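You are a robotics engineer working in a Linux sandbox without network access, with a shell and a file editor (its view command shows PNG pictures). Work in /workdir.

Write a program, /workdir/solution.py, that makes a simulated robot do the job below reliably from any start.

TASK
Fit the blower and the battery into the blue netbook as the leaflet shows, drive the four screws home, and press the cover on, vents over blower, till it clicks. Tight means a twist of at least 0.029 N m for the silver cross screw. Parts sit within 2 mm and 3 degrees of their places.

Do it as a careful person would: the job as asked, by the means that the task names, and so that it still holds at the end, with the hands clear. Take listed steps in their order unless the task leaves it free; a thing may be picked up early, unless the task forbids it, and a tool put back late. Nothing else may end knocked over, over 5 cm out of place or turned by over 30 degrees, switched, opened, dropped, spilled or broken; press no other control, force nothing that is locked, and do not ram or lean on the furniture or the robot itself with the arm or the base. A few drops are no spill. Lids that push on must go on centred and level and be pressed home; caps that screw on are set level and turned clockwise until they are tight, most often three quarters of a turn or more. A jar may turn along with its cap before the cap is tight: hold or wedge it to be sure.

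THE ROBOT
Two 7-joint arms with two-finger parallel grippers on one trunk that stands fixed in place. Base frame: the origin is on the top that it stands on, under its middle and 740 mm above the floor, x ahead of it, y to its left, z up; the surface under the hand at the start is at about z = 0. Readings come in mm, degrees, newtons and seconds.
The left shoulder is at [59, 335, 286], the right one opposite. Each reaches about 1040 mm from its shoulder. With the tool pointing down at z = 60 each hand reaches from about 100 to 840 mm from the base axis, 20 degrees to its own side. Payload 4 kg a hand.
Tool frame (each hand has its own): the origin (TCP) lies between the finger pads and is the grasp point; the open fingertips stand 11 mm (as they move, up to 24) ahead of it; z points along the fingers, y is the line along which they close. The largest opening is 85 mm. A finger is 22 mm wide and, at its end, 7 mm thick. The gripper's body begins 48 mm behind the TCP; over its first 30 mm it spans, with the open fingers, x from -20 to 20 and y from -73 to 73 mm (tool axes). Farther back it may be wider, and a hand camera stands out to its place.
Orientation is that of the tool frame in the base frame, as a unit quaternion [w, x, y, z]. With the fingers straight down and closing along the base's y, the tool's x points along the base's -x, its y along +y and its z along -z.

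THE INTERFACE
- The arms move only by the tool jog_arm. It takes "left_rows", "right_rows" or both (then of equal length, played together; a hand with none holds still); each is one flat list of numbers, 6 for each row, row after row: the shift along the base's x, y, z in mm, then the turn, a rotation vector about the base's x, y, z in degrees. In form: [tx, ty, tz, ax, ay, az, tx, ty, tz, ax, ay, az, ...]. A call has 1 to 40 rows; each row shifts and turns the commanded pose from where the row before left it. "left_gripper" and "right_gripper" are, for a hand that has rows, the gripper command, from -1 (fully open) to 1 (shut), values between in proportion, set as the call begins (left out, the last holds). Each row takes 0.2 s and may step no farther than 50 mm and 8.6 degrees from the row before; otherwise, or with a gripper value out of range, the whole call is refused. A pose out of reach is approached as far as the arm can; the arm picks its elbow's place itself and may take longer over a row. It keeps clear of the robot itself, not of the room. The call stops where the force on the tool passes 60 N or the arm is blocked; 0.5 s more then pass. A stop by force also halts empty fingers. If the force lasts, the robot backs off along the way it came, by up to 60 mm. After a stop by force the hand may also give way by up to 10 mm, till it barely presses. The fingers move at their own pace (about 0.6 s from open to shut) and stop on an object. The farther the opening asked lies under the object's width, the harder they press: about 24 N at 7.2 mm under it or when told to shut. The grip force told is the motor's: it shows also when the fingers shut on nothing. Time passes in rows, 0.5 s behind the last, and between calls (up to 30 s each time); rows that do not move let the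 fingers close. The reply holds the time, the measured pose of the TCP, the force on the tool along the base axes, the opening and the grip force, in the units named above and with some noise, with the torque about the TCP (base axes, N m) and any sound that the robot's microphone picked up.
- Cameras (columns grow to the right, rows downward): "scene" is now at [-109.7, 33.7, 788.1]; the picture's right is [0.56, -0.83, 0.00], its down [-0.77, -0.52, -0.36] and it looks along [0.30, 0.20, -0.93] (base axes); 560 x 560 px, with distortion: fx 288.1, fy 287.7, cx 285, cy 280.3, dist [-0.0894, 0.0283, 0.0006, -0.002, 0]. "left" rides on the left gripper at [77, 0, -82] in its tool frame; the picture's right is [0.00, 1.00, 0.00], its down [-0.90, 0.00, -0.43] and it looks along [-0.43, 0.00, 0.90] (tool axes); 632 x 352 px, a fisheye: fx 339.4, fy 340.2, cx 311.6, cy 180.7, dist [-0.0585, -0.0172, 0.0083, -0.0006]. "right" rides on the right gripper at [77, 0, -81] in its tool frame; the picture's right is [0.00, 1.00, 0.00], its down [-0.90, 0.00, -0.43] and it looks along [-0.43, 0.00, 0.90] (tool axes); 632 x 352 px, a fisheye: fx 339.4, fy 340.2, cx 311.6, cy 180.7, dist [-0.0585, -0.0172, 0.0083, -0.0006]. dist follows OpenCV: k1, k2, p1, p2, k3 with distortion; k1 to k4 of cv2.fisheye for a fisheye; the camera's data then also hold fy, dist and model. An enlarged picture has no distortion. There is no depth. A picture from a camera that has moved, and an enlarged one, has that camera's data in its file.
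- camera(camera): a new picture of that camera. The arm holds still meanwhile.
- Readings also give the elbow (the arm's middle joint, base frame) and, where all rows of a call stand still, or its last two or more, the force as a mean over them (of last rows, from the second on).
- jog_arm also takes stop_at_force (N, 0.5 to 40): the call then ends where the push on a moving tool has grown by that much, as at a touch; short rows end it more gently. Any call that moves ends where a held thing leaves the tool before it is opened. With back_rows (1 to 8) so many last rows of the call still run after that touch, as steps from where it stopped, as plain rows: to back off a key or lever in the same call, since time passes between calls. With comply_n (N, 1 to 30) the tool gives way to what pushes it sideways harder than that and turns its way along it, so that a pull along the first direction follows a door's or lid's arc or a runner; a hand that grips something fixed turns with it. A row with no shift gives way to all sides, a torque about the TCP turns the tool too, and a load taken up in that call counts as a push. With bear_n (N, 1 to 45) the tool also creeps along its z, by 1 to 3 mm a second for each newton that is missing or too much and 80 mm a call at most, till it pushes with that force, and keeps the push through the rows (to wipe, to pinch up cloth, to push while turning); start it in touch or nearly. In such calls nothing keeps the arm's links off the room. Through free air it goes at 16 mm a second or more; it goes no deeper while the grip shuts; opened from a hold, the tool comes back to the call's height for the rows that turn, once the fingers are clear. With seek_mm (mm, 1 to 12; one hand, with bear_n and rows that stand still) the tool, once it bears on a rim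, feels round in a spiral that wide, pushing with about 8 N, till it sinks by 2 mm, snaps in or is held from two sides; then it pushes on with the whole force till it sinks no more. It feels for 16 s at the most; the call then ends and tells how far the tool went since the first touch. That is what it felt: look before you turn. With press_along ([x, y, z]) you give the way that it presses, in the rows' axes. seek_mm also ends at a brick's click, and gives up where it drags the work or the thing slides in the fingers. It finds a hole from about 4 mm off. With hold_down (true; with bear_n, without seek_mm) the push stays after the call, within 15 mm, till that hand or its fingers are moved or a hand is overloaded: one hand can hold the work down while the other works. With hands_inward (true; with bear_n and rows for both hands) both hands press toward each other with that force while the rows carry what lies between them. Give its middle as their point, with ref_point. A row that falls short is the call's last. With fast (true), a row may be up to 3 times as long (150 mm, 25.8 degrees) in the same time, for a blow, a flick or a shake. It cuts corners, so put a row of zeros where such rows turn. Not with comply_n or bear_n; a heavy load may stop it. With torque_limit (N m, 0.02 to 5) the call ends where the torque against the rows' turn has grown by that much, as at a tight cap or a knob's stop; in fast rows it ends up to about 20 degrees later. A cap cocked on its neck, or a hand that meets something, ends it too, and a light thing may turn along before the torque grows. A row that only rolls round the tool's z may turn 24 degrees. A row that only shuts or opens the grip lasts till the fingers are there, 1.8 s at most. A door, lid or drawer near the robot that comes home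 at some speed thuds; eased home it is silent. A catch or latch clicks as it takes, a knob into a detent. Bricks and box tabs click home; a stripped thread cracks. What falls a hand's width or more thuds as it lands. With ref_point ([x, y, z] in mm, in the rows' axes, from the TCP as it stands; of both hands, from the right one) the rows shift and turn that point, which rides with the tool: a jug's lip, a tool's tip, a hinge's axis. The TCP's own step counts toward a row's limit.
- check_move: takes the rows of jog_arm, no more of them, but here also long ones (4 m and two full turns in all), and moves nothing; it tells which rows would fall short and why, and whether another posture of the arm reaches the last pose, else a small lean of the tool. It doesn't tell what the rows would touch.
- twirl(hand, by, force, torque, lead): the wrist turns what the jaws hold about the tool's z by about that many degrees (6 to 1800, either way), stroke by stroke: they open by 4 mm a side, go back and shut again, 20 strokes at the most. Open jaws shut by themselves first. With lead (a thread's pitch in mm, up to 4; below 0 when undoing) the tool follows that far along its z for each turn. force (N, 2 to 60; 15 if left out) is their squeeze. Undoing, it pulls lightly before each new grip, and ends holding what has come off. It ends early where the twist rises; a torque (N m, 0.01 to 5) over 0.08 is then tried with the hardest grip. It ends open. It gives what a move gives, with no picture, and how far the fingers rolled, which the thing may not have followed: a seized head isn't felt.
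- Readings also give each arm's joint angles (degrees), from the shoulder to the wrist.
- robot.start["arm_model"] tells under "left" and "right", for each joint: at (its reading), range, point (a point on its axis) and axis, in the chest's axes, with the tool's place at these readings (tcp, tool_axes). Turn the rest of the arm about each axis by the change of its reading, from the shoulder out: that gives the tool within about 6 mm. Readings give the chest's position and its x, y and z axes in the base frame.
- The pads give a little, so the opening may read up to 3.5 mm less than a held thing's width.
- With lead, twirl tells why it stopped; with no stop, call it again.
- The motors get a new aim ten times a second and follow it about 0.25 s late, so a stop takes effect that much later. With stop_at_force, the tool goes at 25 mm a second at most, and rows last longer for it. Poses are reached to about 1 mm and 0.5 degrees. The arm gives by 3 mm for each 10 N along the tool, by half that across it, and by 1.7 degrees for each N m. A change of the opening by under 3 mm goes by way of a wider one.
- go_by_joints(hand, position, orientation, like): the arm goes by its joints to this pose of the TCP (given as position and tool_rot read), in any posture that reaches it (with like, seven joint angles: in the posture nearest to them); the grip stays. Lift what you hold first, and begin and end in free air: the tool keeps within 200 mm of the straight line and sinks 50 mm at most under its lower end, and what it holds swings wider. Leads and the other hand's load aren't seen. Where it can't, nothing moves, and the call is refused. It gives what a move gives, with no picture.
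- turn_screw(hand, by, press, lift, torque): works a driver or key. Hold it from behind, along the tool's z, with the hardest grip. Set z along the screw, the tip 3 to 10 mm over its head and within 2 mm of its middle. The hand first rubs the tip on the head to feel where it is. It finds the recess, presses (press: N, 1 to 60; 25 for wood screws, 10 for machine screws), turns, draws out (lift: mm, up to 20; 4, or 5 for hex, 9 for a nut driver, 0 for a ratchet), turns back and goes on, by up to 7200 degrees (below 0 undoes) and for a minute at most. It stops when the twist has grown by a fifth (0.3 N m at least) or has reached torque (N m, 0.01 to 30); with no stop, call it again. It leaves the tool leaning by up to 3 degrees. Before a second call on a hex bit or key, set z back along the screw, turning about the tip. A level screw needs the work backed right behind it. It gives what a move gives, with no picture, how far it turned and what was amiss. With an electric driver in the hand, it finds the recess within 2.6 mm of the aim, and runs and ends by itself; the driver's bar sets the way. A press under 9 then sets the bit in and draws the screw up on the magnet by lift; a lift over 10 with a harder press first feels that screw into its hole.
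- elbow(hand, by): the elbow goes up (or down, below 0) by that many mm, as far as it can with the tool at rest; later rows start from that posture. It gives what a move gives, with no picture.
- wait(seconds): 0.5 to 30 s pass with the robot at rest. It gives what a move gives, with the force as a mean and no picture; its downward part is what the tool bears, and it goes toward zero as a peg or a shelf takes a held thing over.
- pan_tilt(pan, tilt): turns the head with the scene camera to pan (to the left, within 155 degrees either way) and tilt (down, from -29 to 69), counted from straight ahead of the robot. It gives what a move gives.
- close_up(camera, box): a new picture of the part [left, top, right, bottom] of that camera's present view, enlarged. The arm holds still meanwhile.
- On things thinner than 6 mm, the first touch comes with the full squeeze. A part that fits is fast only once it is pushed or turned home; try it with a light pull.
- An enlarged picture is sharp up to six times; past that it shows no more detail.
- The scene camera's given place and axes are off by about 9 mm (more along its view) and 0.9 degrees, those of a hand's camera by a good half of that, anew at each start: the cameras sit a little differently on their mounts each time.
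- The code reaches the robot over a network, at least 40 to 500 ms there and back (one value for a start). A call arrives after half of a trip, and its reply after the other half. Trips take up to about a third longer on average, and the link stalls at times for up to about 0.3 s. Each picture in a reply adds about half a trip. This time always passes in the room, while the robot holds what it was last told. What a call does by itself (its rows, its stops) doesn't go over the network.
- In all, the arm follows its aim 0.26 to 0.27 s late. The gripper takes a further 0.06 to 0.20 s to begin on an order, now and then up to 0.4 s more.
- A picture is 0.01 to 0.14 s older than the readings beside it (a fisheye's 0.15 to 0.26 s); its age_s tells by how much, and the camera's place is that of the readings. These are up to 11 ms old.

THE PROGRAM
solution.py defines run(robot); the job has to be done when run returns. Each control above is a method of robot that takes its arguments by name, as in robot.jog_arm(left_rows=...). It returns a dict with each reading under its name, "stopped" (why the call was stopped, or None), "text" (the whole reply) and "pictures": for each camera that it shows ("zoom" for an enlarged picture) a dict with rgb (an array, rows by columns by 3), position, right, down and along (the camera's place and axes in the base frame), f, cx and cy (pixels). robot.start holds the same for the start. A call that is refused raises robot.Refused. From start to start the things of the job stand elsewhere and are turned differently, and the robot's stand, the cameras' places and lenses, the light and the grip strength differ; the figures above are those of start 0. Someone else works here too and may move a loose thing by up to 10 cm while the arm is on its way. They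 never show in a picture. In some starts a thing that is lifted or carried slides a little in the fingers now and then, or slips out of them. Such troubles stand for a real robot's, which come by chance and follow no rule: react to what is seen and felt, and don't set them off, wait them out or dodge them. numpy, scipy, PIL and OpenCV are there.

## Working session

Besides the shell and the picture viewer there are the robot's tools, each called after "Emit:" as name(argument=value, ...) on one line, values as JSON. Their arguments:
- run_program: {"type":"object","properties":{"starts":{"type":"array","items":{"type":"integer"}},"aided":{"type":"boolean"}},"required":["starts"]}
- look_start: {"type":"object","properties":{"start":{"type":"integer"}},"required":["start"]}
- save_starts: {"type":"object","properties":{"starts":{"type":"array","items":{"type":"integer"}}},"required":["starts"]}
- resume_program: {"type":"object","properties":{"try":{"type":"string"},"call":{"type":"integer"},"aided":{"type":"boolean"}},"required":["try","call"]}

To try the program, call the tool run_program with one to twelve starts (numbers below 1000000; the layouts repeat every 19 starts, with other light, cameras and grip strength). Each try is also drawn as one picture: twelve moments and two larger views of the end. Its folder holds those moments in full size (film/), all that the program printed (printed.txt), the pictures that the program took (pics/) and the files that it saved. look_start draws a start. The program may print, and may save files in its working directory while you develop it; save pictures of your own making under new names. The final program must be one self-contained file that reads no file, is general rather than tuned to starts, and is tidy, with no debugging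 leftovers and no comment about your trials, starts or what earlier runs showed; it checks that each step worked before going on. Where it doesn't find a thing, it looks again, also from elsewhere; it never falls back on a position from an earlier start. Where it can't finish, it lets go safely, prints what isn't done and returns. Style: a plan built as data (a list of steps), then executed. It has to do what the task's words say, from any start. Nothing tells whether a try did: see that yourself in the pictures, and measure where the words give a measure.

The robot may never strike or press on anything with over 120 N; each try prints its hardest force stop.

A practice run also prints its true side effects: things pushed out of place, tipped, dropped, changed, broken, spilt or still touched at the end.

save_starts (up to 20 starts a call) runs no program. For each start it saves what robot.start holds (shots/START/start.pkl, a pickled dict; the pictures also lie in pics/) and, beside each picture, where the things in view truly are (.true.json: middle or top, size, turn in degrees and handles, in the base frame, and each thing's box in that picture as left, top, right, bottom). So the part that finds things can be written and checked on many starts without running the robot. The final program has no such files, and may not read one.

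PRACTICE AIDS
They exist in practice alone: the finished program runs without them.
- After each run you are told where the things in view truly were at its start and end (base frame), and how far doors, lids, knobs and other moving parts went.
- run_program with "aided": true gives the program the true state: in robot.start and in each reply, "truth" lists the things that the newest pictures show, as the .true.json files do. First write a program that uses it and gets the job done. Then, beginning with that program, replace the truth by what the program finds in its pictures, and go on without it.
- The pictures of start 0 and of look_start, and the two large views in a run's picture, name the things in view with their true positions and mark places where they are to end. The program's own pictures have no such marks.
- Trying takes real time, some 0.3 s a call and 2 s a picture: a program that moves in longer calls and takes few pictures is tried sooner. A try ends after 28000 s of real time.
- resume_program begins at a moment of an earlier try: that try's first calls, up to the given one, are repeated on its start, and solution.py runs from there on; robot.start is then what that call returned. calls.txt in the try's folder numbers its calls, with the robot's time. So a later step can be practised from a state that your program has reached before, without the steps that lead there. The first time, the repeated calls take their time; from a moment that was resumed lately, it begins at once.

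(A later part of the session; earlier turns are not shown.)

View /workdir/runs/060_start161/film.png

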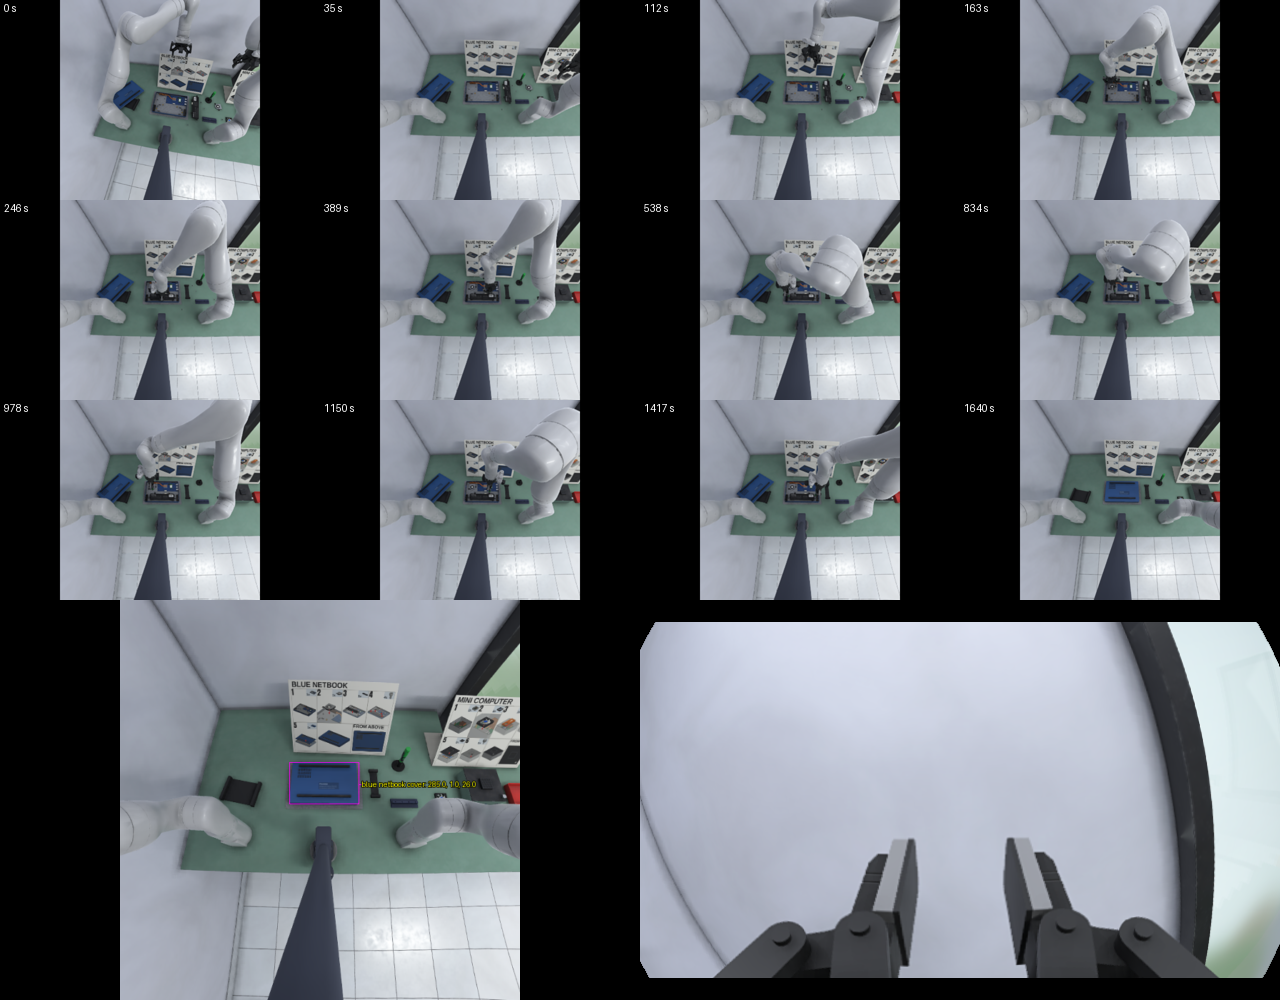

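```bash
cd /workdir; for s in 150 151 152 153 154 155 156 157 158 159 160 161; do echo "$s calls $(wc -l < runs/060_start$s/calls.txt) last: $(tail -n1 runs/060_start$s/calls.txt)  turn_screw: $(grep -c turn_screw runs/060_start$s/calls.txt)"; done; cat src/h_bench.py
```

```text
150 calls 923 last: 923 1729.2 s go_by_joints  turn_screw: 0
151 calls 1324 last: 1324 2470.2 s go_by_joints  turn_screw: 0
152 calls 794 last: 794 1450.4 s go_by_joints  turn_screw: 0
153 calls 1525 last: 1525 2666.8 s go_by_joints  turn_screw: 0
154 calls 1198 last: 1198 2306.5 s go_by_joints  turn_screw: 0
155 calls 841 last: 841 1723.9 s go_by_joints  turn_screw: 0
156 calls 1081 last: 1081 2080.8 s go_by_joints  turn_screw: 0
157 calls 1188 last: 1188 2332.6 s go_by_joints  turn_screw: 0
158 calls 1014 last: 1014 1988.9 s go_by_joints  turn_screw: 0
159 calls 1479 last: 1479 2043.1 s go_by_joints  turn_screw: 0
160 calls 1161 last: 1161 2172.2 s go_by_joints  turn_screw: 0
161 calls 822 last: 822 1640.2 s go_by_joints  turn_screw: 0


# ---------------------------------------------------------------- knowing where things are

WORK_LOW, WORK_HIGH = (-60, -620), (540, 950)
TILE = 65


class Unseen(Trouble):
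    """A thing has been looked for in vain."""


class Bench:
    """The robot at its table, and what it knows of the things there.

    `screws` are the loose ones; `heights` has the head's height for each hole with a screw in it.
    `leads` are searches, each with its place, that may turn up a missing screw.
    """

    def __init__(self, robot):
        self.link, self.hands = Link(robot), {}
        self.room = {"table": [box(flat(), (-2000, 2000), (-2000, 2000), (-100, 0))], "trunk": TRUNK}
        for side in ("right", "left"):
            self.hands[side] = Hand(self.link, side, self.hands, self.room)
        self.head = Head(self.link, "scene", self.hands)
        self.things = things_of_the_job()
        self.netbook, self.blower, self.battery, self.cover, self.foot, self.driver = self.things
        self.screws, self.heights, self.leads, self.no_screws, self.numbers = [], {}, [], [], itertools.count(1)
        self.overview, self.viewpoints = [], [(0, 0), (30, 20), (-30, -15)] * 3
        self.hand, self.looked = None, False
        self.driver_stowed, self.driver_seat = True, flat(z=DRIVER_REST)

    def note(self, thing, pose, seat=None):
        """Remember where a thing is. `seat` is its pose in the netbook, once it is fitted there."""
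        if thing is self.netbook:
            pose = flat(*pose[:2, 3], 0, yaw_of(pose))
        if thing.name in self.room and apart(thing.pose, pose) > 20:
            self.vacate(thing)
        thing.pose, thing.seat = pose, seat
        self.room[thing.name] = thing.shape.blocks(pose)
        if thing is self.foot and self.driver_stowed:
            self.note(self.driver, flat(*pose[:2, 3]) @ self.driver_seat)
        if thing is self.netbook:
            for part in self.things:
                if part.seat is not None:
                    self.note(part, pose @ part.seat, part.seat)

    def vacate(self, thing):
        """The thing has left its place. The stand that it may have lain on is still there."""
        if thing.base and thing.home is None:
            self.terrain.add(thing.body.corners())
        del self.room[thing.name]

    @property
    def terrain(self):
        return self.room["clutter"][0]

    def resting_things(self):
        return [thing for thing in self.things + self.screws if thing.name in self.room]

    def known_boxes(self):
        """Boxes round the things that are known, without the screws but with the netbook's mat."""
        return [box(self.netbook.pose, *MAT_SPANS)] + [
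            block for thing in self.things for block in self.room.get(thing.name, ())]

    def relief(self, points, without=()):
        """The height of what lies at these places."""
        local = apply(inverse(self.netbook.pose), points)[..., :2]
        tops = MAT_SPANS[2][1] * np.all(np.abs(local) < (MAT_SPANS[0][1], MAT_SPANS[1][1]), -1)
        for thing in self.resting_things():
            if thing not in without:
                own = apply(inverse(thing.pose), points)
                tops = np.maximum(tops, thing.model.heights(own) + (points - own)[..., 2])
        for index, hole in enumerate(HOLES):
            tops = np.where(length(local - hole) < 3, self.heights.get(index, SCREW_SET), tops)
        return tops

    def hole(self, index, height):
        """The middle of a standoff; once the battery is in, midway between that and the middle of its tab."""
        middle = apply(self.netbook.pose, (*HOLES[index], 0))
        if self.battery.seat is not None:
            middle = (middle + apply(self.battery.pose, (*TABS[index], 0))) / 2
        return flat(*middle[:2], height)

    # -- the two arms

    def park(self):
        """Both arms out of the way. One may have to wait for the other."""
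        for hand in self.hands.values():
            with contextlib.suppress(Trouble):
                hand.park()
        for hand in self.hands.values():
            hand.park()

    def parked(self):
        return all(hand.parked for hand in self.hands.values())

    def other(self, hand):
        return next(other for other in self.hands.values() if other is not hand)

    def use(self, hand):
        """Let this hand work, with the other one parked."""
        if len(self.other(hand).load):
            raise OutOfReach("the hand that holds something can't get there")
        self.other(hand).park()
        self.hand = hand
        if not hand.calibrated:
            self.calibrate(hand)

    def face(self, point, distance, slant=0):
        """Bring the working hand's camera to face the point, or else the other hand's."""
        try:
            self.use(self.hand)
            self.hand.face(point, distance, slant)
        except OutOfReach:
            self.use(self.other(self.hand))
            self.hand.face(point, distance, slant)

    def calibrate(self, hand):
        """Learn how the hand's camera sits on its mount, from views of the netbook with the wrist rolled."""
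        for _ in range(3):
            views, way = [], -1 if hand.posture[6] < 0 else 1
            for distance, slant, roll in ((200, 20, 120), (290, 0, 40), (190, 25, -40), (230, -15, -120)):
                hand.face(self.netbook.middle, distance, slant, roll=way * roll)
                if not views:
                    self.spot(self.netbook, [hand.look(self.netbook.middle, 290)], 130)
                views.append(self.hide_parts(hand.look(self.netbook.middle, 190)))
            middle = self.netbook.middle[:2]
            fits = [search(NETBOOK, [view], middle - 30, middle + 30, 0) for view in views]
            seen = [fit.pose if fit else self.netbook.pose for fit in fits]
            fit = measure(NETBOOK, views, self.netbook.pose, 6, (10, 10, 1, 0, 0, 5), mount=hand.mount, seen=seen)
            if fit.score > 0.7:
                hand.calibrated = True
                return self.note(self.netbook, fit.pose)
            hand.mount[:] = 0
        raise Trouble(f"the {hand.side} camera's pictures of the netbook don't agree")

    def calibrate_head(self):
        """Correct the head camera so that it sees the netbook where a hand has measured it."""
        views = [view for view in self.overview if view.mount is self.head.mount]
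        seen = search(NETBOOK, views, self.netbook.middle[:2] - 40, self.netbook.middle[:2] + 40, 0)
        if seen:
            self.head.mount[:3] += (self.netbook.pose - seen.pose)[:3, 3] @ self.head.carrier[:3, :3]
            measure(NETBOOK, views, self.netbook.pose, 6, np.zeros(6), mount=self.head.mount)

    # -- seeing the whole table

    def survey(self):
        """Pictures of the whole table: from the head, and from each hand where its arm hides the table.

        Each survey is taken from a little elsewhere than the last.
        """
        pan, slant = self.viewpoints.pop(0)
        self.park()
        self.head.face(pan, 69)
        views = [self.head.look((330, y, 0), 400) for y in (0, -620, 620)]
        self.overview = balanced(views + [self.head.look((x, y, 0), 150)
                                          for y in range(-560, 841, 280) for x in (85, 365)])
        if "walls" not in self.room:
            self.room.update(surroundings(self.overview, []))
        left_wall = self.room["walls"][1].corners()[:, 1].min()
        for side, y in (("left", np.clip(left_wall - 330, 300, 620)), ("right", -460)):
            hand = self.hands[side]
            hand.face((170, y, 0), 450, slant, yaws=(-15, 0, 15, 165, 180, 195))
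            self.overview += balanced(hand.look((130, y + dy, 0), radius)
                                      for dy, radius in ((0, 330), (-150, 160), (130, 160)))
            hand.park()

    def find_things(self):
        """Find the loose things and all obstacles in the survey's pictures."""
        for thing in self.things:
            if (thing.seat is None and thing.shape is not DRIVER_STANDS
                    and (thing.pose is None or thing.name in self.room)):
                fit = self.seek(thing, self.overview, WORK_LOW, WORK_HIGH, thing.base)
                if fit and (thing.pose is None or apart(fit.pose, thing.pose) > 8):
                    self.note(thing, flat(*fit.pose[:2, 3], thing.base, yaw_of(fit.pose)))
        self.room.update(surroundings(self.overview, self.known_boxes()))
        for view in self.overview:
            if any(hand.calibrated and view.mount is hand.mount for hand in self.hands.values()):
                self.terrain.carve(view)
        for right, left in itertools.pairwise(np.linspace(WORK_LOW[1], WORK_HIGH[1], 5)):
            self.note_specks(self.overview, (WORK_LOW[0], right), (WORK_HIGH[0], left))

    def look_round(self):
        for hand in self.hands.values():
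            with contextlib.suppress(Trouble):
                hand.lift(70)
        self.survey()
        fit = search(NETBOOK, self.overview, WORK_LOW, WORK_HIGH, 0)
        if fit is None:
            raise Trouble("the netbook is not in sight")
        self.note(self.netbook, fit.pose)
        self.use(self.hands["right"])
        self.calibrate_head()
        self.find_things()
        for thing in self.things:
            if thing.pose is None:
                self.locate(self.foot if thing is self.driver else thing)
        self.looked = True

    # -- seeing one thing

    def seek(self, thing, views, low, high, base):
        if thing is self.driver:
            under_handle = apply(thing.pose, rect(0, 50, -3, 3) @ np.eye(2, 3))
            return fallen_driver(views, low, high, self.relief(under_handle, [thing]).max())
        return search(thing.model, views, low, high, base)

    def spot(self, thing, views, margin):
        """Note the thing's pose if the views show it within `margin` of where it was, be it higher or lower."""
        middle, fits = thing.pose[:2, 3], []
        for base in [thing.pose[2, 3]] + [0, 10, 20] * (thing.name in SEATS):
            if not any(fit.score > 0.75 for fit in fits):
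                fits += filter(None, [self.seek(thing, views, middle - margin, middle + margin, base)])
        if fits:
            self.note(thing, max(fits, key=lambda fit: fit.score).pose, thing.seat)
        return bool(fits)

    def hide_parts(self, view):
        """Mark where the view shows things that lie in the netbook."""
        for part in (self.blower, self.battery):
            if part.name in self.room and self.netbook.body.distance(part.pose[:3, 3]) < 0:
                view.hide(part.body.corners())
        return view

    def track_netbook(self, view):
        """Refine the netbook's pose from a picture of a part of it. False if it isn't where it was."""
        fit = measure(NETBOOK, [self.hide_parts(view)], self.netbook.pose, 2, (0.7, 0.7, 0, 0, 0, 0.2))
        if fit.score > 0.6:
            self.note(self.netbook, fit.pose)
        return fit.score > 0.6

    def view_of(self, thing, margin, slant=0):
        """A picture from above of the thing and of `margin` round it."""
        radius = thing.model.radius + margin
        least, slant = (260, slant + 20) if thing is self.foot else (170, slant)
        self.face(thing.middle, np.clip(2 * radius - 50, least, 430), slant)
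        view = self.hand.look(thing.middle, radius)
        self.terrain.carve(view)
        return view

    def locate(self, thing):
        """Measure the thing from close by, looking farther afield if need be. Gives the picture.

        With something in the hand the arm stays low, and takes no survey.
        """
        for last_try, slant in ((False, 0), (False, 0), (False, 12), (True, -12)):
            if thing.pose is not None:
                before, view = thing.pose, self.view_of(thing, 25, slant)
                if self.spot(thing, [view], 25):
                    if apart(before, thing.pose) < 20:
                        return view
                    continue
                margin = 240 if thing is self.driver else 130
                if self.spot(thing, [self.view_of(thing, margin, slant)], margin):
                    continue
            if self.viewpoints and not (last_try or len(self.hand.load)):
                self.survey()
                self.find_things()
        raise Unseen(f"the {thing.name} is not in sight")

    def check_foot(self, doubtful=False):
        """Measure the foot and see that the screwdriver stands in it; if in doubt, also how. Gives the picture."""
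        view = self.locate(self.foot)
        neck = apply(self.foot.pose, corners((-3, 0, 3), (-3, 0, 3), range(31, 62, 2)))
        if doubtful or is_handle(view.sample(neck[None])[0]).mean() < 0.05:
            self.face(apply(self.foot.pose, (0, 0, DRIVER_REST + DRIVER.level + 5)), 210)
            seat = standing_driver(self.hand.look(self.foot.middle, 150), self.foot.pose)
            if seat is None:
                self.lose_driver(self.foot.pose)
                raise Trouble("the screwdriver is not in its foot")
            self.driver_seat = seat
            self.note(self.foot, self.foot.pose)
        return view

    def lose_driver(self, pose):
        self.driver.shape, self.driver_stowed = DRIVER_LIES, False
        self.note(self.driver, flat(*pose[:2, 3]))

    # -- seeing screws

    def note_screw(self, shape, pose):
        """The loose screw at this pose, be it known or new."""
        screw = next((screw for screw in self.screws if apart(screw.pose, pose) < 7), None)
        if screw is None:
            screw = Thing(f"screw {next(self.numbers)}", shape)
            self.screws.append(screw)
        screw.shape = shape
        self.note(screw, pose)
        return screw

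    def forget(self, screw):
        self.screws.remove(screw)
        self.room.pop(screw.name, None)

    def dismiss(self, screw):
        """What was taken for a screw is none, or is gone."""
        self.forget(screw)
        self.no_screws.append(screw.pose)

    def may_be_screw(self, pose):
        taken = self.no_screws + [self.hole(index, 0) for index in self.heights]
        return all(apart(pose, other) > 5 for other in taken)

    def note_specks(self, views, low, high):
        for own in by_camera(views):
            for pose in (flat(*spot) for spot in specks(own, low, high, self.known_boxes())):
                if self.may_be_screw(pose) and all(apart(pose, screw.pose) > 18 for screw in self.screws):
                    self.note_screw(SCREW_STANDS, pose)

    def resting(self, view, pose, level):
        """Where a screw rests that shows at this pose, with its top `level` over that."""
        pixel, bases = view.pixels(apply(pose, (0, 0, level))), np.arange(0, 30, 0.2)
        tops = np.array([view.ground(pixel, base + level) for base in bases])
        best = np.argmin(10 * np.abs(self.relief(tops, self.screws) - bases) + np.abs(bases - pose[2, 3]))
        return flat(*tops[best, :2], bases[best], yaw_of(pose))

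    def screws_in(self, view, place, radius):
        """The shapes and poses of the loose screws that the view shows within `radius` of a place."""
        heads = screw_heads([view], place, radius, place[2], 3 + radius // 4)
        seen = [(SCREW_LIES, pose) for pose in lying_screws(view, place, radius, place[2])]
        seen += [(SCREW_STANDS, head.pose) for head in heads if is_screw(head)]
        seen += [(SCREW_ON_ITS_HEAD, head_down_screw(view, head)) for head in heads]
        found = []
        for shape, pose in seen:
            if pose is not None:
                pose = self.resting(view, pose, shape.model.level)
                if self.may_be_screw(pose) and all(apart(pose, other) > 6 for _, other in found):
                    found.append((shape, pose))
        return found

    def locate_screw(self, screw):
        """Measure a screw from close by, however it rests. Gives the picture."""
        for slant in (0, 15, -10):
            before, view = screw.pose, self.view_of(screw, 18, slant)
            seen = self.screws_in(view, screw.pose[:3, 3], 16)
            if seen:
                screw.shape, pose = min(seen, key=lambda entry: apart(entry[1], screw.pose))
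                screw.sure = True
                self.note(screw, pose)
                if slant or abs(pose - before)[2, 3] < 4:
                    return view
        self.dismiss(screw)
        self.suspect(screw.pose, screw.sure)
        raise Trouble("a screw is not where it was")

    def scan(self, x, y):
        """Look for screws on a stretch of bare table, from a slant, which shows their shanks."""
        self.face(np.array([x, y, 0]), 330, 30)
        views = balanced(self.hand.look((x + dx, y + dy, 0), 85) for dx, dy in corners((-65, 65), (-65, 65)))
        self.note_specks(views, (x - 150, y - 150), (x + 150, y + 150))

    def comb(self, x, y):
        """Look for screws from close by, whatever they lie on."""
        around = corners(*[np.arange(-30, 31, 10)] * 2, (0,)) + (x, y, 0)
        place = np.array([x, y, np.median(self.relief(around, self.screws))])
        self.face(place, 170)
        for shape, pose in self.screws_in(self.hand.look(place, 45), place, 42):
            self.note_screw(shape, pose)

    def suspect(self, pose, sure=True):
        """A screw is missing, perhaps near this pose. If it surely was there, that is the first place to search."""
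        middle, *tiles = sorted(corners(*[(-TILE, 0, TILE)] * 2) + pose[:2, 3],
                                key=lambda tile: length(tile - pose[:2, 3]))
        leads = [(self.comb, middle), (self.scan, middle), *[(self.comb, tile) for tile in tiles]]
        self.leads = leads + self.leads if sure else self.leads + leads[1:2]

    def plan_search(self):
        """Leads for the whole table, for the netbook and for the surroundings of each other thing."""
        self.no_screws, middle = [], self.netbook.middle[:2]
        shift = np.random.default_rng(next(self.numbers)).uniform(-20, 20, 2)
        stretches = sorted(corners((90, 330), middle[1] + np.arange(-700, 300, 240)) + shift,
                           key=lambda spot: length(spot - (100, middle[1] - 280)))
        tiles = [apply(self.netbook.pose, corners(np.arange(-2.5, 3) * TILE, np.arange(-1.5, 2) * TILE, (0,))),
                 *[apply(thing.pose, corners(*[(-TILE / 2, TILE / 2)] * 2, (0,))) for thing in (self.foot, self.cover)],
                 apply(self.battery.home, corners(np.arange(-1.5, 2) * TILE, (-TILE / 2, TILE / 2), (0,)))]
        self.leads = [(self.scan, spot) for spot in stretches]
        self.leads += [(self.comb, tile[:2] + shift) for tile in np.vstack(tiles)]

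    def leads_followed(self):
        return not self.leads or len(self.screws) + len(self.heights) >= len(HOLES)

    def follow_leads(self):
        while not self.leads_followed():
            look, (x, y) = self.leads.pop(0)
            with contextlib.suppress(OutOfReach):
                look(x, y)
```

```bash
cd /workdir; cat src/i_handling.py
```

```text
# ---------------------------------------------------------------- picking up and putting down

# `after` is the shape in which the thing is put down, and the tool's pose in that.
Grasp = namedtuple("Grasp", "hand hold width posture after score")
Held = namedtuple("Held", "thing grip")
SPIRAL = [(0, 0)] + [(radius * np.cos(angle), radius * np.sin(angle)) for radius, count in ((1, 6), (2, 10))
                     for angle in np.arange(count) * 2 * np.pi / count]


class Handler(Bench):
    """Moves things about.

    `held` is the thing in the working hand with its pose in the tool's axes; `misses` are tool poses that got no grip.
    """

    def __init__(self, robot):
        super().__init__(robot)
        self.held, self.misses = None, []

    # -- choosing grips and places

    def near(self, thing, pose):
        """What the fingers' ends may come close to when they hold the thing at this pose."""
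        known = [other.name for other in self.resting_things()]
        return ["table", thing.name] + [name for name, blocks in self.room.items() if any(
            block.distance(pose[:3, 3]) < (15 if name in known else 4) for block in blocks)]

    def snags(self, thing, tools, opening):
        """A cost for each tool pose: for misses, and for how deep the fingers would be in other things as they shut."""
        ends = finger_points(opening, 6 if thing.name in SEATS else 2)
        points = np.array([apply(tool, ends) for tool in tools])
        depths = np.maximum(self.relief(points, [thing]) - points[..., 2], 0).max(1)
        missed = sum(np.abs((tools - miss) / (0.15, 0.15, 0.15, 3)).max((1, 2)) < 1 for miss in self.misses)
        slanting = 200 * np.abs(tools[:, 2, 1]) * (thing.shape is DRIVER_STANDS)
        return 3 * depths + 15 * missed + slanting - UNFIT * (depths > 2.5) * (thing in self.screws)

    def placing(self, hand, thing, shape, hold, width, goal, near=None):
        """The stance in which the hand has the thing at the goal. A round thing may be turned."""
        yaws = np.arange(-180, 180, 15) if shape.model.round else np.zeros(1)
        return hand.stance([goal @ flat(yaw=yaw) @ hold for yaw in yaws], width + 8, 0.03 * np.abs(yaws),
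                           touching=self.near(thing, goal), rise=shape.rise, near=near)

    def best_grasp(self, thing, goal, shifting=False, hands=None, were=None):
        """The best way to take the thing so that the same hand can put it at `goal` (if one is given), or None.

        `were` is a shape and a pose to suppose for it.
        """
        shape, pose = were or (thing.shape, thing.pose)
        best, most = None, UNFIT / 2
        for hand in sorted(hands or self.hands.values(), key=lambda hand: hand is not self.hand):
            for holds in shape.holds:
                cost = holds.cost + 6 * (hand is not self.hand) + 4 * (not hand.calibrated)
                if most > 28 - cost or not holds.serve(shifting):
                    continue
                tools, opening = pose @ np.array(holds.poses), holds.width + shape.room
                start = hand.stance(tools, opening, self.snags(thing, tools, opening),
                                    touching=self.near(thing, pose), rise=shape.rise)
                score, hold = start.score - cost, inverse(pose) @ start.pose
                after = holds.turned or (shape, hold)
                if score > most and goal is not None:
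                    end = self.placing(hand, thing, *after, holds.width, goal, start.posture)
                    score = min(score, end.score - cost - self.snags(thing, start.pose[None], opening)[0])
                if score > most:
                    best, most = Grasp(hand, hold, holds.width, start.posture, after, score), score
        return best

    def free_places(self, thing, turns=(0, 45, -45, 90, -90, 135, -135, 180)):
        """Places to put the thing down: the stand that it came from, then bare spots of the table nearby."""
        if thing.base and thing.home is not None:
            yield thing.home
        spots = corners(range(40, 480, 20), range(-400, 800, 20), (10,))
        gaps = [block.distance(spots) for name, blocks in self.room.items()
                if name not in ("table", thing.name) for block in blocks]
        gaps += [length(spots[:, :2] - hand.linkage.shoulder[:2]) - 180 for hand in self.hands.values()]
        lack = np.maximum(thing.model.radius + 30 - np.min(gaps, 0), 0)
        too_near = np.maximum(140 - np.min([*gaps[-2:], length(spots) - 100], 0), 0)
        pose, tried = self.held_pose if self.held else thing.pose, []
        for spot in spots[np.argsort(20 * lack + 2 * too_near + length(spots - pose[:3, 3]))]:
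            if len(tried) < 12 and all(length(spot - other) > 70 for other in tried):
                tried.append(spot)
                for turn in (0,) if thing.shape is SCREW_STANDS else turns:
                    yield flat(*spot[:2], 0, yaw_of(pose) + turn)

    def free_place(self, thing, suits):
        for place in filter(suits, self.free_places(thing)):
            return place
        raise OutOfReach(f"there is no place to which the {thing.name} can be brought")

    # -- pushing

    def poke(self, tools, thing, rise, costs=0.0, opening=0, way=np.zeros(3), stroke=0):
        """Bring a hand `rise` over the best of these tool poses at the thing, and give that pose.

        From there the hand can go on by `way`, or turn clockwise by `stroke`.
        """
        stances, touching = {}, self.near(thing, thing.pose) + self.near(thing, flat(*way) @ thing.pose)
        for hand in self.hands.values():
            later = np.min([[stance.score for stance in hand.stances(flat(*shift) @ tools, opening, touching=touching)]
                            for shift in np.linspace(way, 0, int(length(way) / 50) + 1, endpoint=False)], 0)
            stances[hand] = hand.stance(tools, opening, costs + 15 * (hand is not self.hand) + np.maximum(-later, 0),
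                                        touching=touching, rise=rise, stroke=stroke)
        hand = max(stances, key=lambda hand: stances[hand].score)
        if stances[hand].score < UNFIT / 2:
            raise OutOfReach(f"the {thing.name} is out of reach")
        self.use(hand)
        hand.fingers(opening)
        hand.approach(stances[hand], rise)
        hand.settle(flat(z=rise) @ stances[hand].pose)
        return stances[hand].pose

    def ways_out(self, thing):
        """Level shifts along which the thing could slide to where it has more room; the best first."""
        reach, middle, balls = 210 + int(thing.model.radius), thing.pose[:3, 3], thing.shape.balls(thing.pose)
        grid = corners(*[range(-reach, reach + 1)] * 2, (0,)) + middle
        level = np.abs(self.relief(grid, [thing]) + 0.5 - middle[2]) < 2.8
        for name in self.room.keys() - {"table", *[other.name for other in self.resting_things()]}:
            for block in self.room[name]:
                level &= block.distance(grid + (0, 0, 10)) > 0
        room = cv2.distanceTransform(np.uint8(level).reshape(2 * reach + 1, -1), cv2.DIST_L2, 5)
        shifts = np.array([[apply(flat(yaw=yaw_of(self.netbook.pose) + yaw), (far, 0, 0)) for far in range(0, 200, 2)]
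                           for yaw in np.arange(0, 360, 7.5)])
        cells = np.round(shifts[..., None, :] + balls[:, :3] - middle + reach).astype(int)
        gaps = (room[cells[..., 0], cells[..., 1]] - balls[:, 3]).min(-1)
        passable = np.minimum.accumulate(gaps, 1) > np.clip(gaps[0, 0], -1.5, 0) - 1.2
        gains = np.minimum(gaps, 15 + thing.model.radius / 3) - gaps[0, 0] - 0.02 * length(shifts)
        gains *= passable & (gaps > 8.5)
        return [shifts[i, gains[i].argmax()] for i in np.argsort(-gains.max(1)) if gains[i].max() > 1]

    def push_starts(self, thing, way):
        """Tool poses, with their costs, from which the fingers can follow the way low enough to take the thing along.

        They start behind the thing where there is room, and else on top of it.
        """
        at, opening, poses, costs = thing.shape.pushers
        start = flat(*apply(thing.pose, at), np.degrees(np.arctan2(way[1], way[0])))
        stations = np.r_[-15:5:2, np.linspace(5, length(way), 4)]
        tools = np.array([start @ flat(station) @ poses for station in stations])
        points = finger_points(opening) @ tools[..., :3, :3].swapaxes(-1, -2) + tools[..., None, :3, 3]
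        past_others = np.maximum.accumulate((self.relief(points, [thing]) - points[..., 2]).max(-1)[::-1])[::-1]
        past_thing = 0
        for *middle, height, radius in thing.shape.balls(thing.pose):
            bulge = np.sqrt(np.maximum(radius ** 2 - length(points[..., :2] - middle) ** 2, 0))
            past_thing = np.maximum(past_thing, ((bulge > 0) * (height + bulge - points[..., 2])).max(-1))
        heights, crest = np.maximum(past_others, past_thing), past_thing.max(0)
        costs = (costs - 6 * (crest - heights) + 5 * (crest.max() - crest) - 0.3 * stations[:, None]
                 - UNFIT * ((past_others > crest - 1) | (stations[:, None] > 0)))
        tools[..., 2, 3] += heights
        best = np.argsort(costs, None)[:120]
        return tools.reshape(-1, 4, 4)[best], costs.ravel()[best]

    def push_out(self, thing):
        """Push a thing that has been dropped in a cramped place a little toward open ground. False if it can't be."""
        for way in self.ways_out(thing)[:4] if thing.shape.pushers and thing.pushes < 12 else ():
            way *= min(1, 3 * thing.model.radius / length(way))
            tools, costs = self.push_starts(thing, way)
            with contextlib.suppress(OutOfReach):
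                self.poke(tools, thing, 20, costs, thing.shape.pushers.opening, way)
                hand, thing.pushes = self.hand, thing.pushes + 1
                hand.touch(24, 2, step=0.6)
                way = way + unit(way) * 8
                count = min(40, int(length(way) / 1.5))
                hand.jog([np.r_[way / count, 0, 0, 0]] * count, bear_n=2, press_along=[0, 0, -1], stop_at_force=6)
                hand.lift(25)
                self.note(thing, flat(*0.45 * way) @ thing.pose)
                return True
        return False

    # -- picking up

    def confirm(self, thing, earlier):
        """With the fingers just over the thing: is it still there? If so, measure it in both pictures."""
        if thing in self.screws:
            return screw_shows(self.hand.look(thing.middle, 12), thing.pose)
        target = self.foot if thing is self.driver else thing
        view = self.hand.look(target.middle, target.model.radius + 10)
        fit = fit_lying(target.model, [earlier, view], target.pose, 2)
        if measure(target.model, [view], fit.pose, 1, np.zeros(6)).score < 0.4:
            return False
        self.note(target, fit.pose)
        return True

    def lower_fingers(self, thing, target):
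        """Lower the open fingers round a thing; round a fallen one down to what it lies on. False if they snag."""
        hand, shape = self.hand, thing.shape
        hand.settle(flat(z=shape.rise) @ target, 1.2)
        met = hand.touch(shape.rise - 5, 4, step=3)
        short = (hand.pose - target)[2, 3]
        if shape.fallen:
            hand.settle(flat(z=max(short, 2) + 2 * met) @ target, 0.8)
            hand.touch(14, 1.5, step=0.5)
            return ((hand.pose - target)[2, 3] < 3.5 or thing is self.driver
                    or self.netbook.body.distance(thing.middle) > 0)
        if not met or short < 4:
            hand.settle(flat(z=met * max(short + 0.7, 0)) @ target, 0.8)
        return not met or short < 4

    def regrip_flats(self):
        """While the fingers are on the edges of the driver's eight-sided handle, turn them toward its flats."""
        hand, way = self.hand, -np.sign(self.hand.posture[6]) * self.hand.linkage.signs[6]
        for _ in range(3):
            before = hand.opening
            if before < FLATS + 0.5:
                return
            hand.fingers(FLATS + DRIVER_STANDS.room)
            hand.settle(hand.pose @ flat(yaw=way * (22.5 - np.degrees(np.arccos(min(before / EDGES, 1))))))
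            hand.fingers(0)
            way *= -1 if hand.opening > before + 0.3 else 1

    def comes_loose(self, thing):
        """A light pull tells whether the fingers have caught more than the thing. The first may only ease a strain."""
        pulls = (self.hand.jog([[0, 0, 1.5, 0, 0, 0]] * 4, stop_at_force=thing.weight + 3) for _ in range(2))
        return thing.shape is DRIVER_STANDS or not all(pull["stopped"] for pull in pulls)

    def take(self, thing, grasp, view):
        """Grip the thing and lift it. False if that didn't work."""
        hand, shape = grasp.hand, thing.shape
        self.use(hand)
        hand.fingers(grasp.width + shape.room)
        hand.approach(Stance(thing.pose @ grasp.hold, grasp.posture, 0), shape.rise)
        if not (shape.fallen or self.confirm(thing, view)):
            return False
        target = thing.pose @ grasp.hold
        if self.lower_fingers(thing, target):
            hand.fingers(0)
            if shape is DRIVER_STANDS:
                self.regrip_flats()
            grip = inverse(grasp.after[1]) if shape.fallen else inverse(hand.pose) @ thing.pose
            width, slack = ((8, 5.5) if shape is grasp.after[0] is SCREW_LIES
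                            else (grasp.width, 3.4 if shape.fallen else 2))
            if abs(hand.opening - width) < slack and self.comes_loose(thing):
                self.lift_off(thing, grasp.after[0], grip)
                return True
            hand.fingers(grasp.width + shape.room)
        self.misses.append(target)
        hand.lift(shape.rise)
        return False

    def lift_off(self, thing, shape, grip):
        self.vacate(thing)
        if thing.home is None:
            thing.home = thing.pose
        thing.shape, thing.seat = shape, None
        self.driver_stowed &= thing is not self.driver
        grip[1, 3] *= not thing.model.round
        self.hold(thing, grip)
        self.hand.lift(shape.rise)

    def screw_in_the_way(self, part, view, goal, shifting):
        """A screw that stands on the blower or the battery, or so near that the part can't be gripped."""
        if part not in (self.blower, self.battery):
            return None
        for base, reach in ((0, 20), (part.middle[2], 0)):
            for head in filter(is_screw, screw_heads([view], part.middle, part.model.radius + reach, base, 12)):
                pose = self.resting(view, head.pose, SCREW.level)
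                if abs(pose[2, 3] - base) < 4 and self.may_be_screw(pose):
                    self.note_screw(SCREW_STANDS, pose)
        screw = min(self.screws, key=lambda screw: part.body.distance(screw.pose[:3, 3]), default=None)
        gap = part.body.distance(screw.pose[:3, 3]) if screw else np.inf
        on_top = gap < 2 and screw.pose[2, 3] > part.pose[2, 3] + 4
        return screw if on_top or gap < 40 and not self.best_grasp(part, goal, shifting) else None

    def sight(self, thing):
        if thing in self.screws:
            return self.locate_screw(thing)
        return self.check_foot() if thing.shape is DRIVER_STANDS else self.locate(thing)

    def pick(self, thing, goal, shifting=False, hands=None):
        """Take the thing with a hand that can bring it to the goal. If none can, it is first put somewhere else."""
        for attempt in range(5):
            shape, grasp = thing.shape, self.best_grasp(thing, goal, shifting, hands)
            chosen = grasp.hand if grasp else self.hand
            self.use(chosen)
            view = self.sight(thing)
            if thing.shape is not shape:
                raise Trouble(f"the {thing.name} doesn't rest as it seemed to")
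            screw = self.screw_in_the_way(thing, view, goal, shifting)
            grasp = self.best_grasp(thing, goal, shifting, hands)
            if screw:
                self.move_aside(screw, self.hole(1, SCREW_SET))
            elif grasp is None and (shifting or shape is DRIVER_STANDS):
                raise OutOfReach(f"the {thing.name} is out of reach")
            elif grasp is None:
                self.move_aside(thing, goal)
            elif grasp.hand in (chosen, self.hand) and self.take(thing, grasp, view):
                return
            elif attempt == 2 and shape.fallen:
                self.push_out(thing)
        thing.missed = True
        raise Trouble(f"the {thing.name} could not be gripped")

    # -- holding

    def hold(self, thing, grip):
        self.held, self.hand.load = Held(thing, grip), thing.shape.balls(grip)

    @property
    def held_pose(self):
        return self.hand.pose @ self.held.grip

    def holds(self, thing):
        return self.held is not None and self.held.thing is thing

    def shift_held(self, shift):
        """The held thing has turned out to be this far from where it was thought to be."""
        self.hold(self.held.thing, inverse(self.hand.pose) @ flat(*shift) @ self.held_pose)

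    def stance_for(self, goal):
        thing, grip = self.held
        return self.placing(self.hand, thing, thing.shape, inverse(grip), self.hand.opening, goal)

    def carry(self, goal):
        """Bring the held thing over the goal."""
        stance = self.stance_for(goal)
        if stance.posture is None:
            raise Trouble(f"the {self.held.thing.name} can't be brought to its place as it is held")
        self.hand.approach(stance, self.held.thing.shape.rise)

    def check_grip(self):
        """Measure how a flat part sits in the fingers. Gives the picture with the part marked as hidden."""
        hand, part = self.hand, self.held.thing
        view = hand.look(apply(hand.pose, (part.model.radius / 3, 0, 30)), 150, at_load=True)
        pivot = hand.pose @ flat(z=fingertips(hand.opening) - 4)
        sag, droops = (3, (0, -3, 3)) if part is self.cover else (0.7, (0,))
        starts = [(pivot @ frame((slide, 0, 0), (droop, 0, 0)) @ inverse(pivot) @ self.held_pose, reach)
                  for droop in droops for slide, reach in ((0, 2.5), (0, 7), (-4.5, 2.5), (4.5, 2.5))]
        fit = max((measure(part.model, [view], start, reach, (3, 0.3, 1.5, sag, 3, 0.7), pivot)
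                   for start, reach in starts), key=lambda fit: fit.score)
        if fit.score > 0.5:
            self.hold(part, inverse(hand.pose) @ fit.pose)
        view.hide(part.shape.blocks(self.held_pose)[0].corners())
        return view

    def check_driver(self, reach=8, slides=()):
        """Measure how the driver sits in the fingers. Gives the picture, or None if the driver doesn't show."""
        hand, pivot = self.hand, self.hand.pose @ flat(z=8)
        if tilt_of(self.held.grip @ DOWN) < 25:
            view = hand.look(apply(self.held_pose, (0, 0, 12)), 21 + reach, at_load=True)
            fit = driver_by_its_handle(view, pivot, self.held_pose, reach, slides)
            fit = fit._replace(pose=driver_by_its_collar(view, hand.pose, fit.pose))
        else:
            view = hand.look(apply(self.held_pose, (0, 0, 30)), 50, at_load=True)
            fit = driver_from_the_side(view, pivot, self.held_pose)
        if fit.score < 0.5:
            return None
        self.hold(self.driver, inverse(hand.pose) @ fit.pose)
        return view

    # -- putting down

    def hold_at(self, pose, within=0.6):
        """Move the held thing to a pose close by. A round thing stays turned as it is."""
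        if self.held.thing.model.round:
            pose = pose @ flat(yaw=yaw_of(inverse(pose) @ self.held_pose))
        self.hand.settle(pose @ inverse(self.held.grip), within)

    def feel(self, goal, above, force, below=3):
        """Lower the held thing from `above` over the goal till it meets something. Gives the height that is left."""
        self.hold_at(flat(z=above) @ goal)
        self.hand.touch(above + below, force, step=0.6)
        return (self.held_pose - goal)[2, 3]

    def ease_in(self, goal, above, force, slack, step):
        """Lower the held thing into its seat, trying round about if it rides up. True once it is down."""
        for dx, dy in np.multiply(SPIRAL, step):
            left = self.feel(flat(dx, dy) @ goal, above, force)
            if left < slack:
                return True
            self.hand.lift(2)
            above = left + 2
        return False

    def release(self):
        thing, pose = self.held.thing, self.held_pose
        self.held = None
        self.note(thing, pose)
        self.hand.fingers(self.hand.opening + 9)
        self.hand.lift(thing.shape.rise)

    def set_down(self, place):
        thing = self.held.thing
        self.carry(place)
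        if thing.name in SEATS:
            self.check_grip()
        self.feel(place, 8, 1.5, below=8)
        self.release()
        self.note(thing, flat(*thing.pose[:2, 3], place[2, 3], yaw_of(thing.pose)))

    def move_aside(self, thing, goal):
        """Put the thing on a free place from which it can be brought to `goal`."""
        def suits(place):
            grasp = apart(place, thing.pose) > 25 and self.best_grasp(thing, place, shifting=True)
            return grasp and self.best_grasp(thing, goal, were=(grasp.after[0], place))

        if not self.best_grasp(thing, None, shifting=True):
            raise OutOfReach(f"the {thing.name} is out of reach")
        place = self.free_place(thing, suits)
        self.pick(thing, place, shifting=True)
        self.set_down(place)

    def gauge_length(self):
        """Find how far the held driver sticks out of the fingers, by a touch on a free place."""
        place = self.free_place(self.driver, lambda place: self.stance_for(place).score > 0)
        self.carry(place)
        self.shift_held((0, 0, self.relief(place[:3, 3]) - self.feel(place, 45, 2, below=15)))
        self.hand.lift(DRIVER_STANDS.rise)

    def stow_driver(self):
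        """Stand the held driver in its foot. The hand feels for the hole, and gives way if the collar sticks."""
        for slack in (4, 7, 11):
            self.locate(self.foot)
            goal = flat(*self.foot.pose[:2, 3], DRIVER_REST)
            self.carry(goal)
            self.check_driver(slides=range(-32, 17, 8))
            caught = self.feel(goal, 42, 3) > 4
            for least, manner in ((11, {"seek_mm": 4}), (11, {"seek_mm": 2}), (4, {"comply_n": 1})):
                if (self.held_pose - goal)[2, 3] > least:
                    self.hand.jog([[0] * 6] * 5, bear_n=5, press_along=[0, 0, -1], **manner)
            if (self.held_pose - goal)[2, 3] < slack and tilt_of(self.held_pose) < 5:
                self.driver_seat, self.driver_stowed = flat(0, 0, DRIVER_REST, yaw_of(self.held_pose)), True
                self.release()
                self.check_foot(doubtful=caught)
                return
            self.hand.lift(45)
            with contextlib.suppress(OutOfReach):
                self.gauge_length()
        raise Trouble("the screwdriver doesn't go into its foot")

    def put_away(self):
        """Put down what is held: the driver into its foot, if it can, and anything else on a free place."""
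        if self.held.thing.shape is DRIVER_STANDS:
            self.stow_driver()
        else:
            self.set_down(self.free_place(self.held.thing, lambda place: self.stance_for(place).score > 0))

    def note_slip(self):
        """The held thing has left the fingers, about where they are now. The driver may have dropped into its foot."""
        thing, pose = self.held.thing, self.held_pose
        self.held = None
        if thing in self.screws:
            self.forget(thing)
            self.suspect(pose)
        elif thing.shape is DRIVER_STANDS and apart(pose, self.foot.pose) < 25:
            self.driver_stowed = True
            self.note(self.foot, self.foot.pose)
        elif thing is self.driver:
            self.lose_driver(pose)
        else:
            self.note(thing, flat(*pose[:2, 3], self.relief(pose[:3, 3]), yaw_of(pose)))
```

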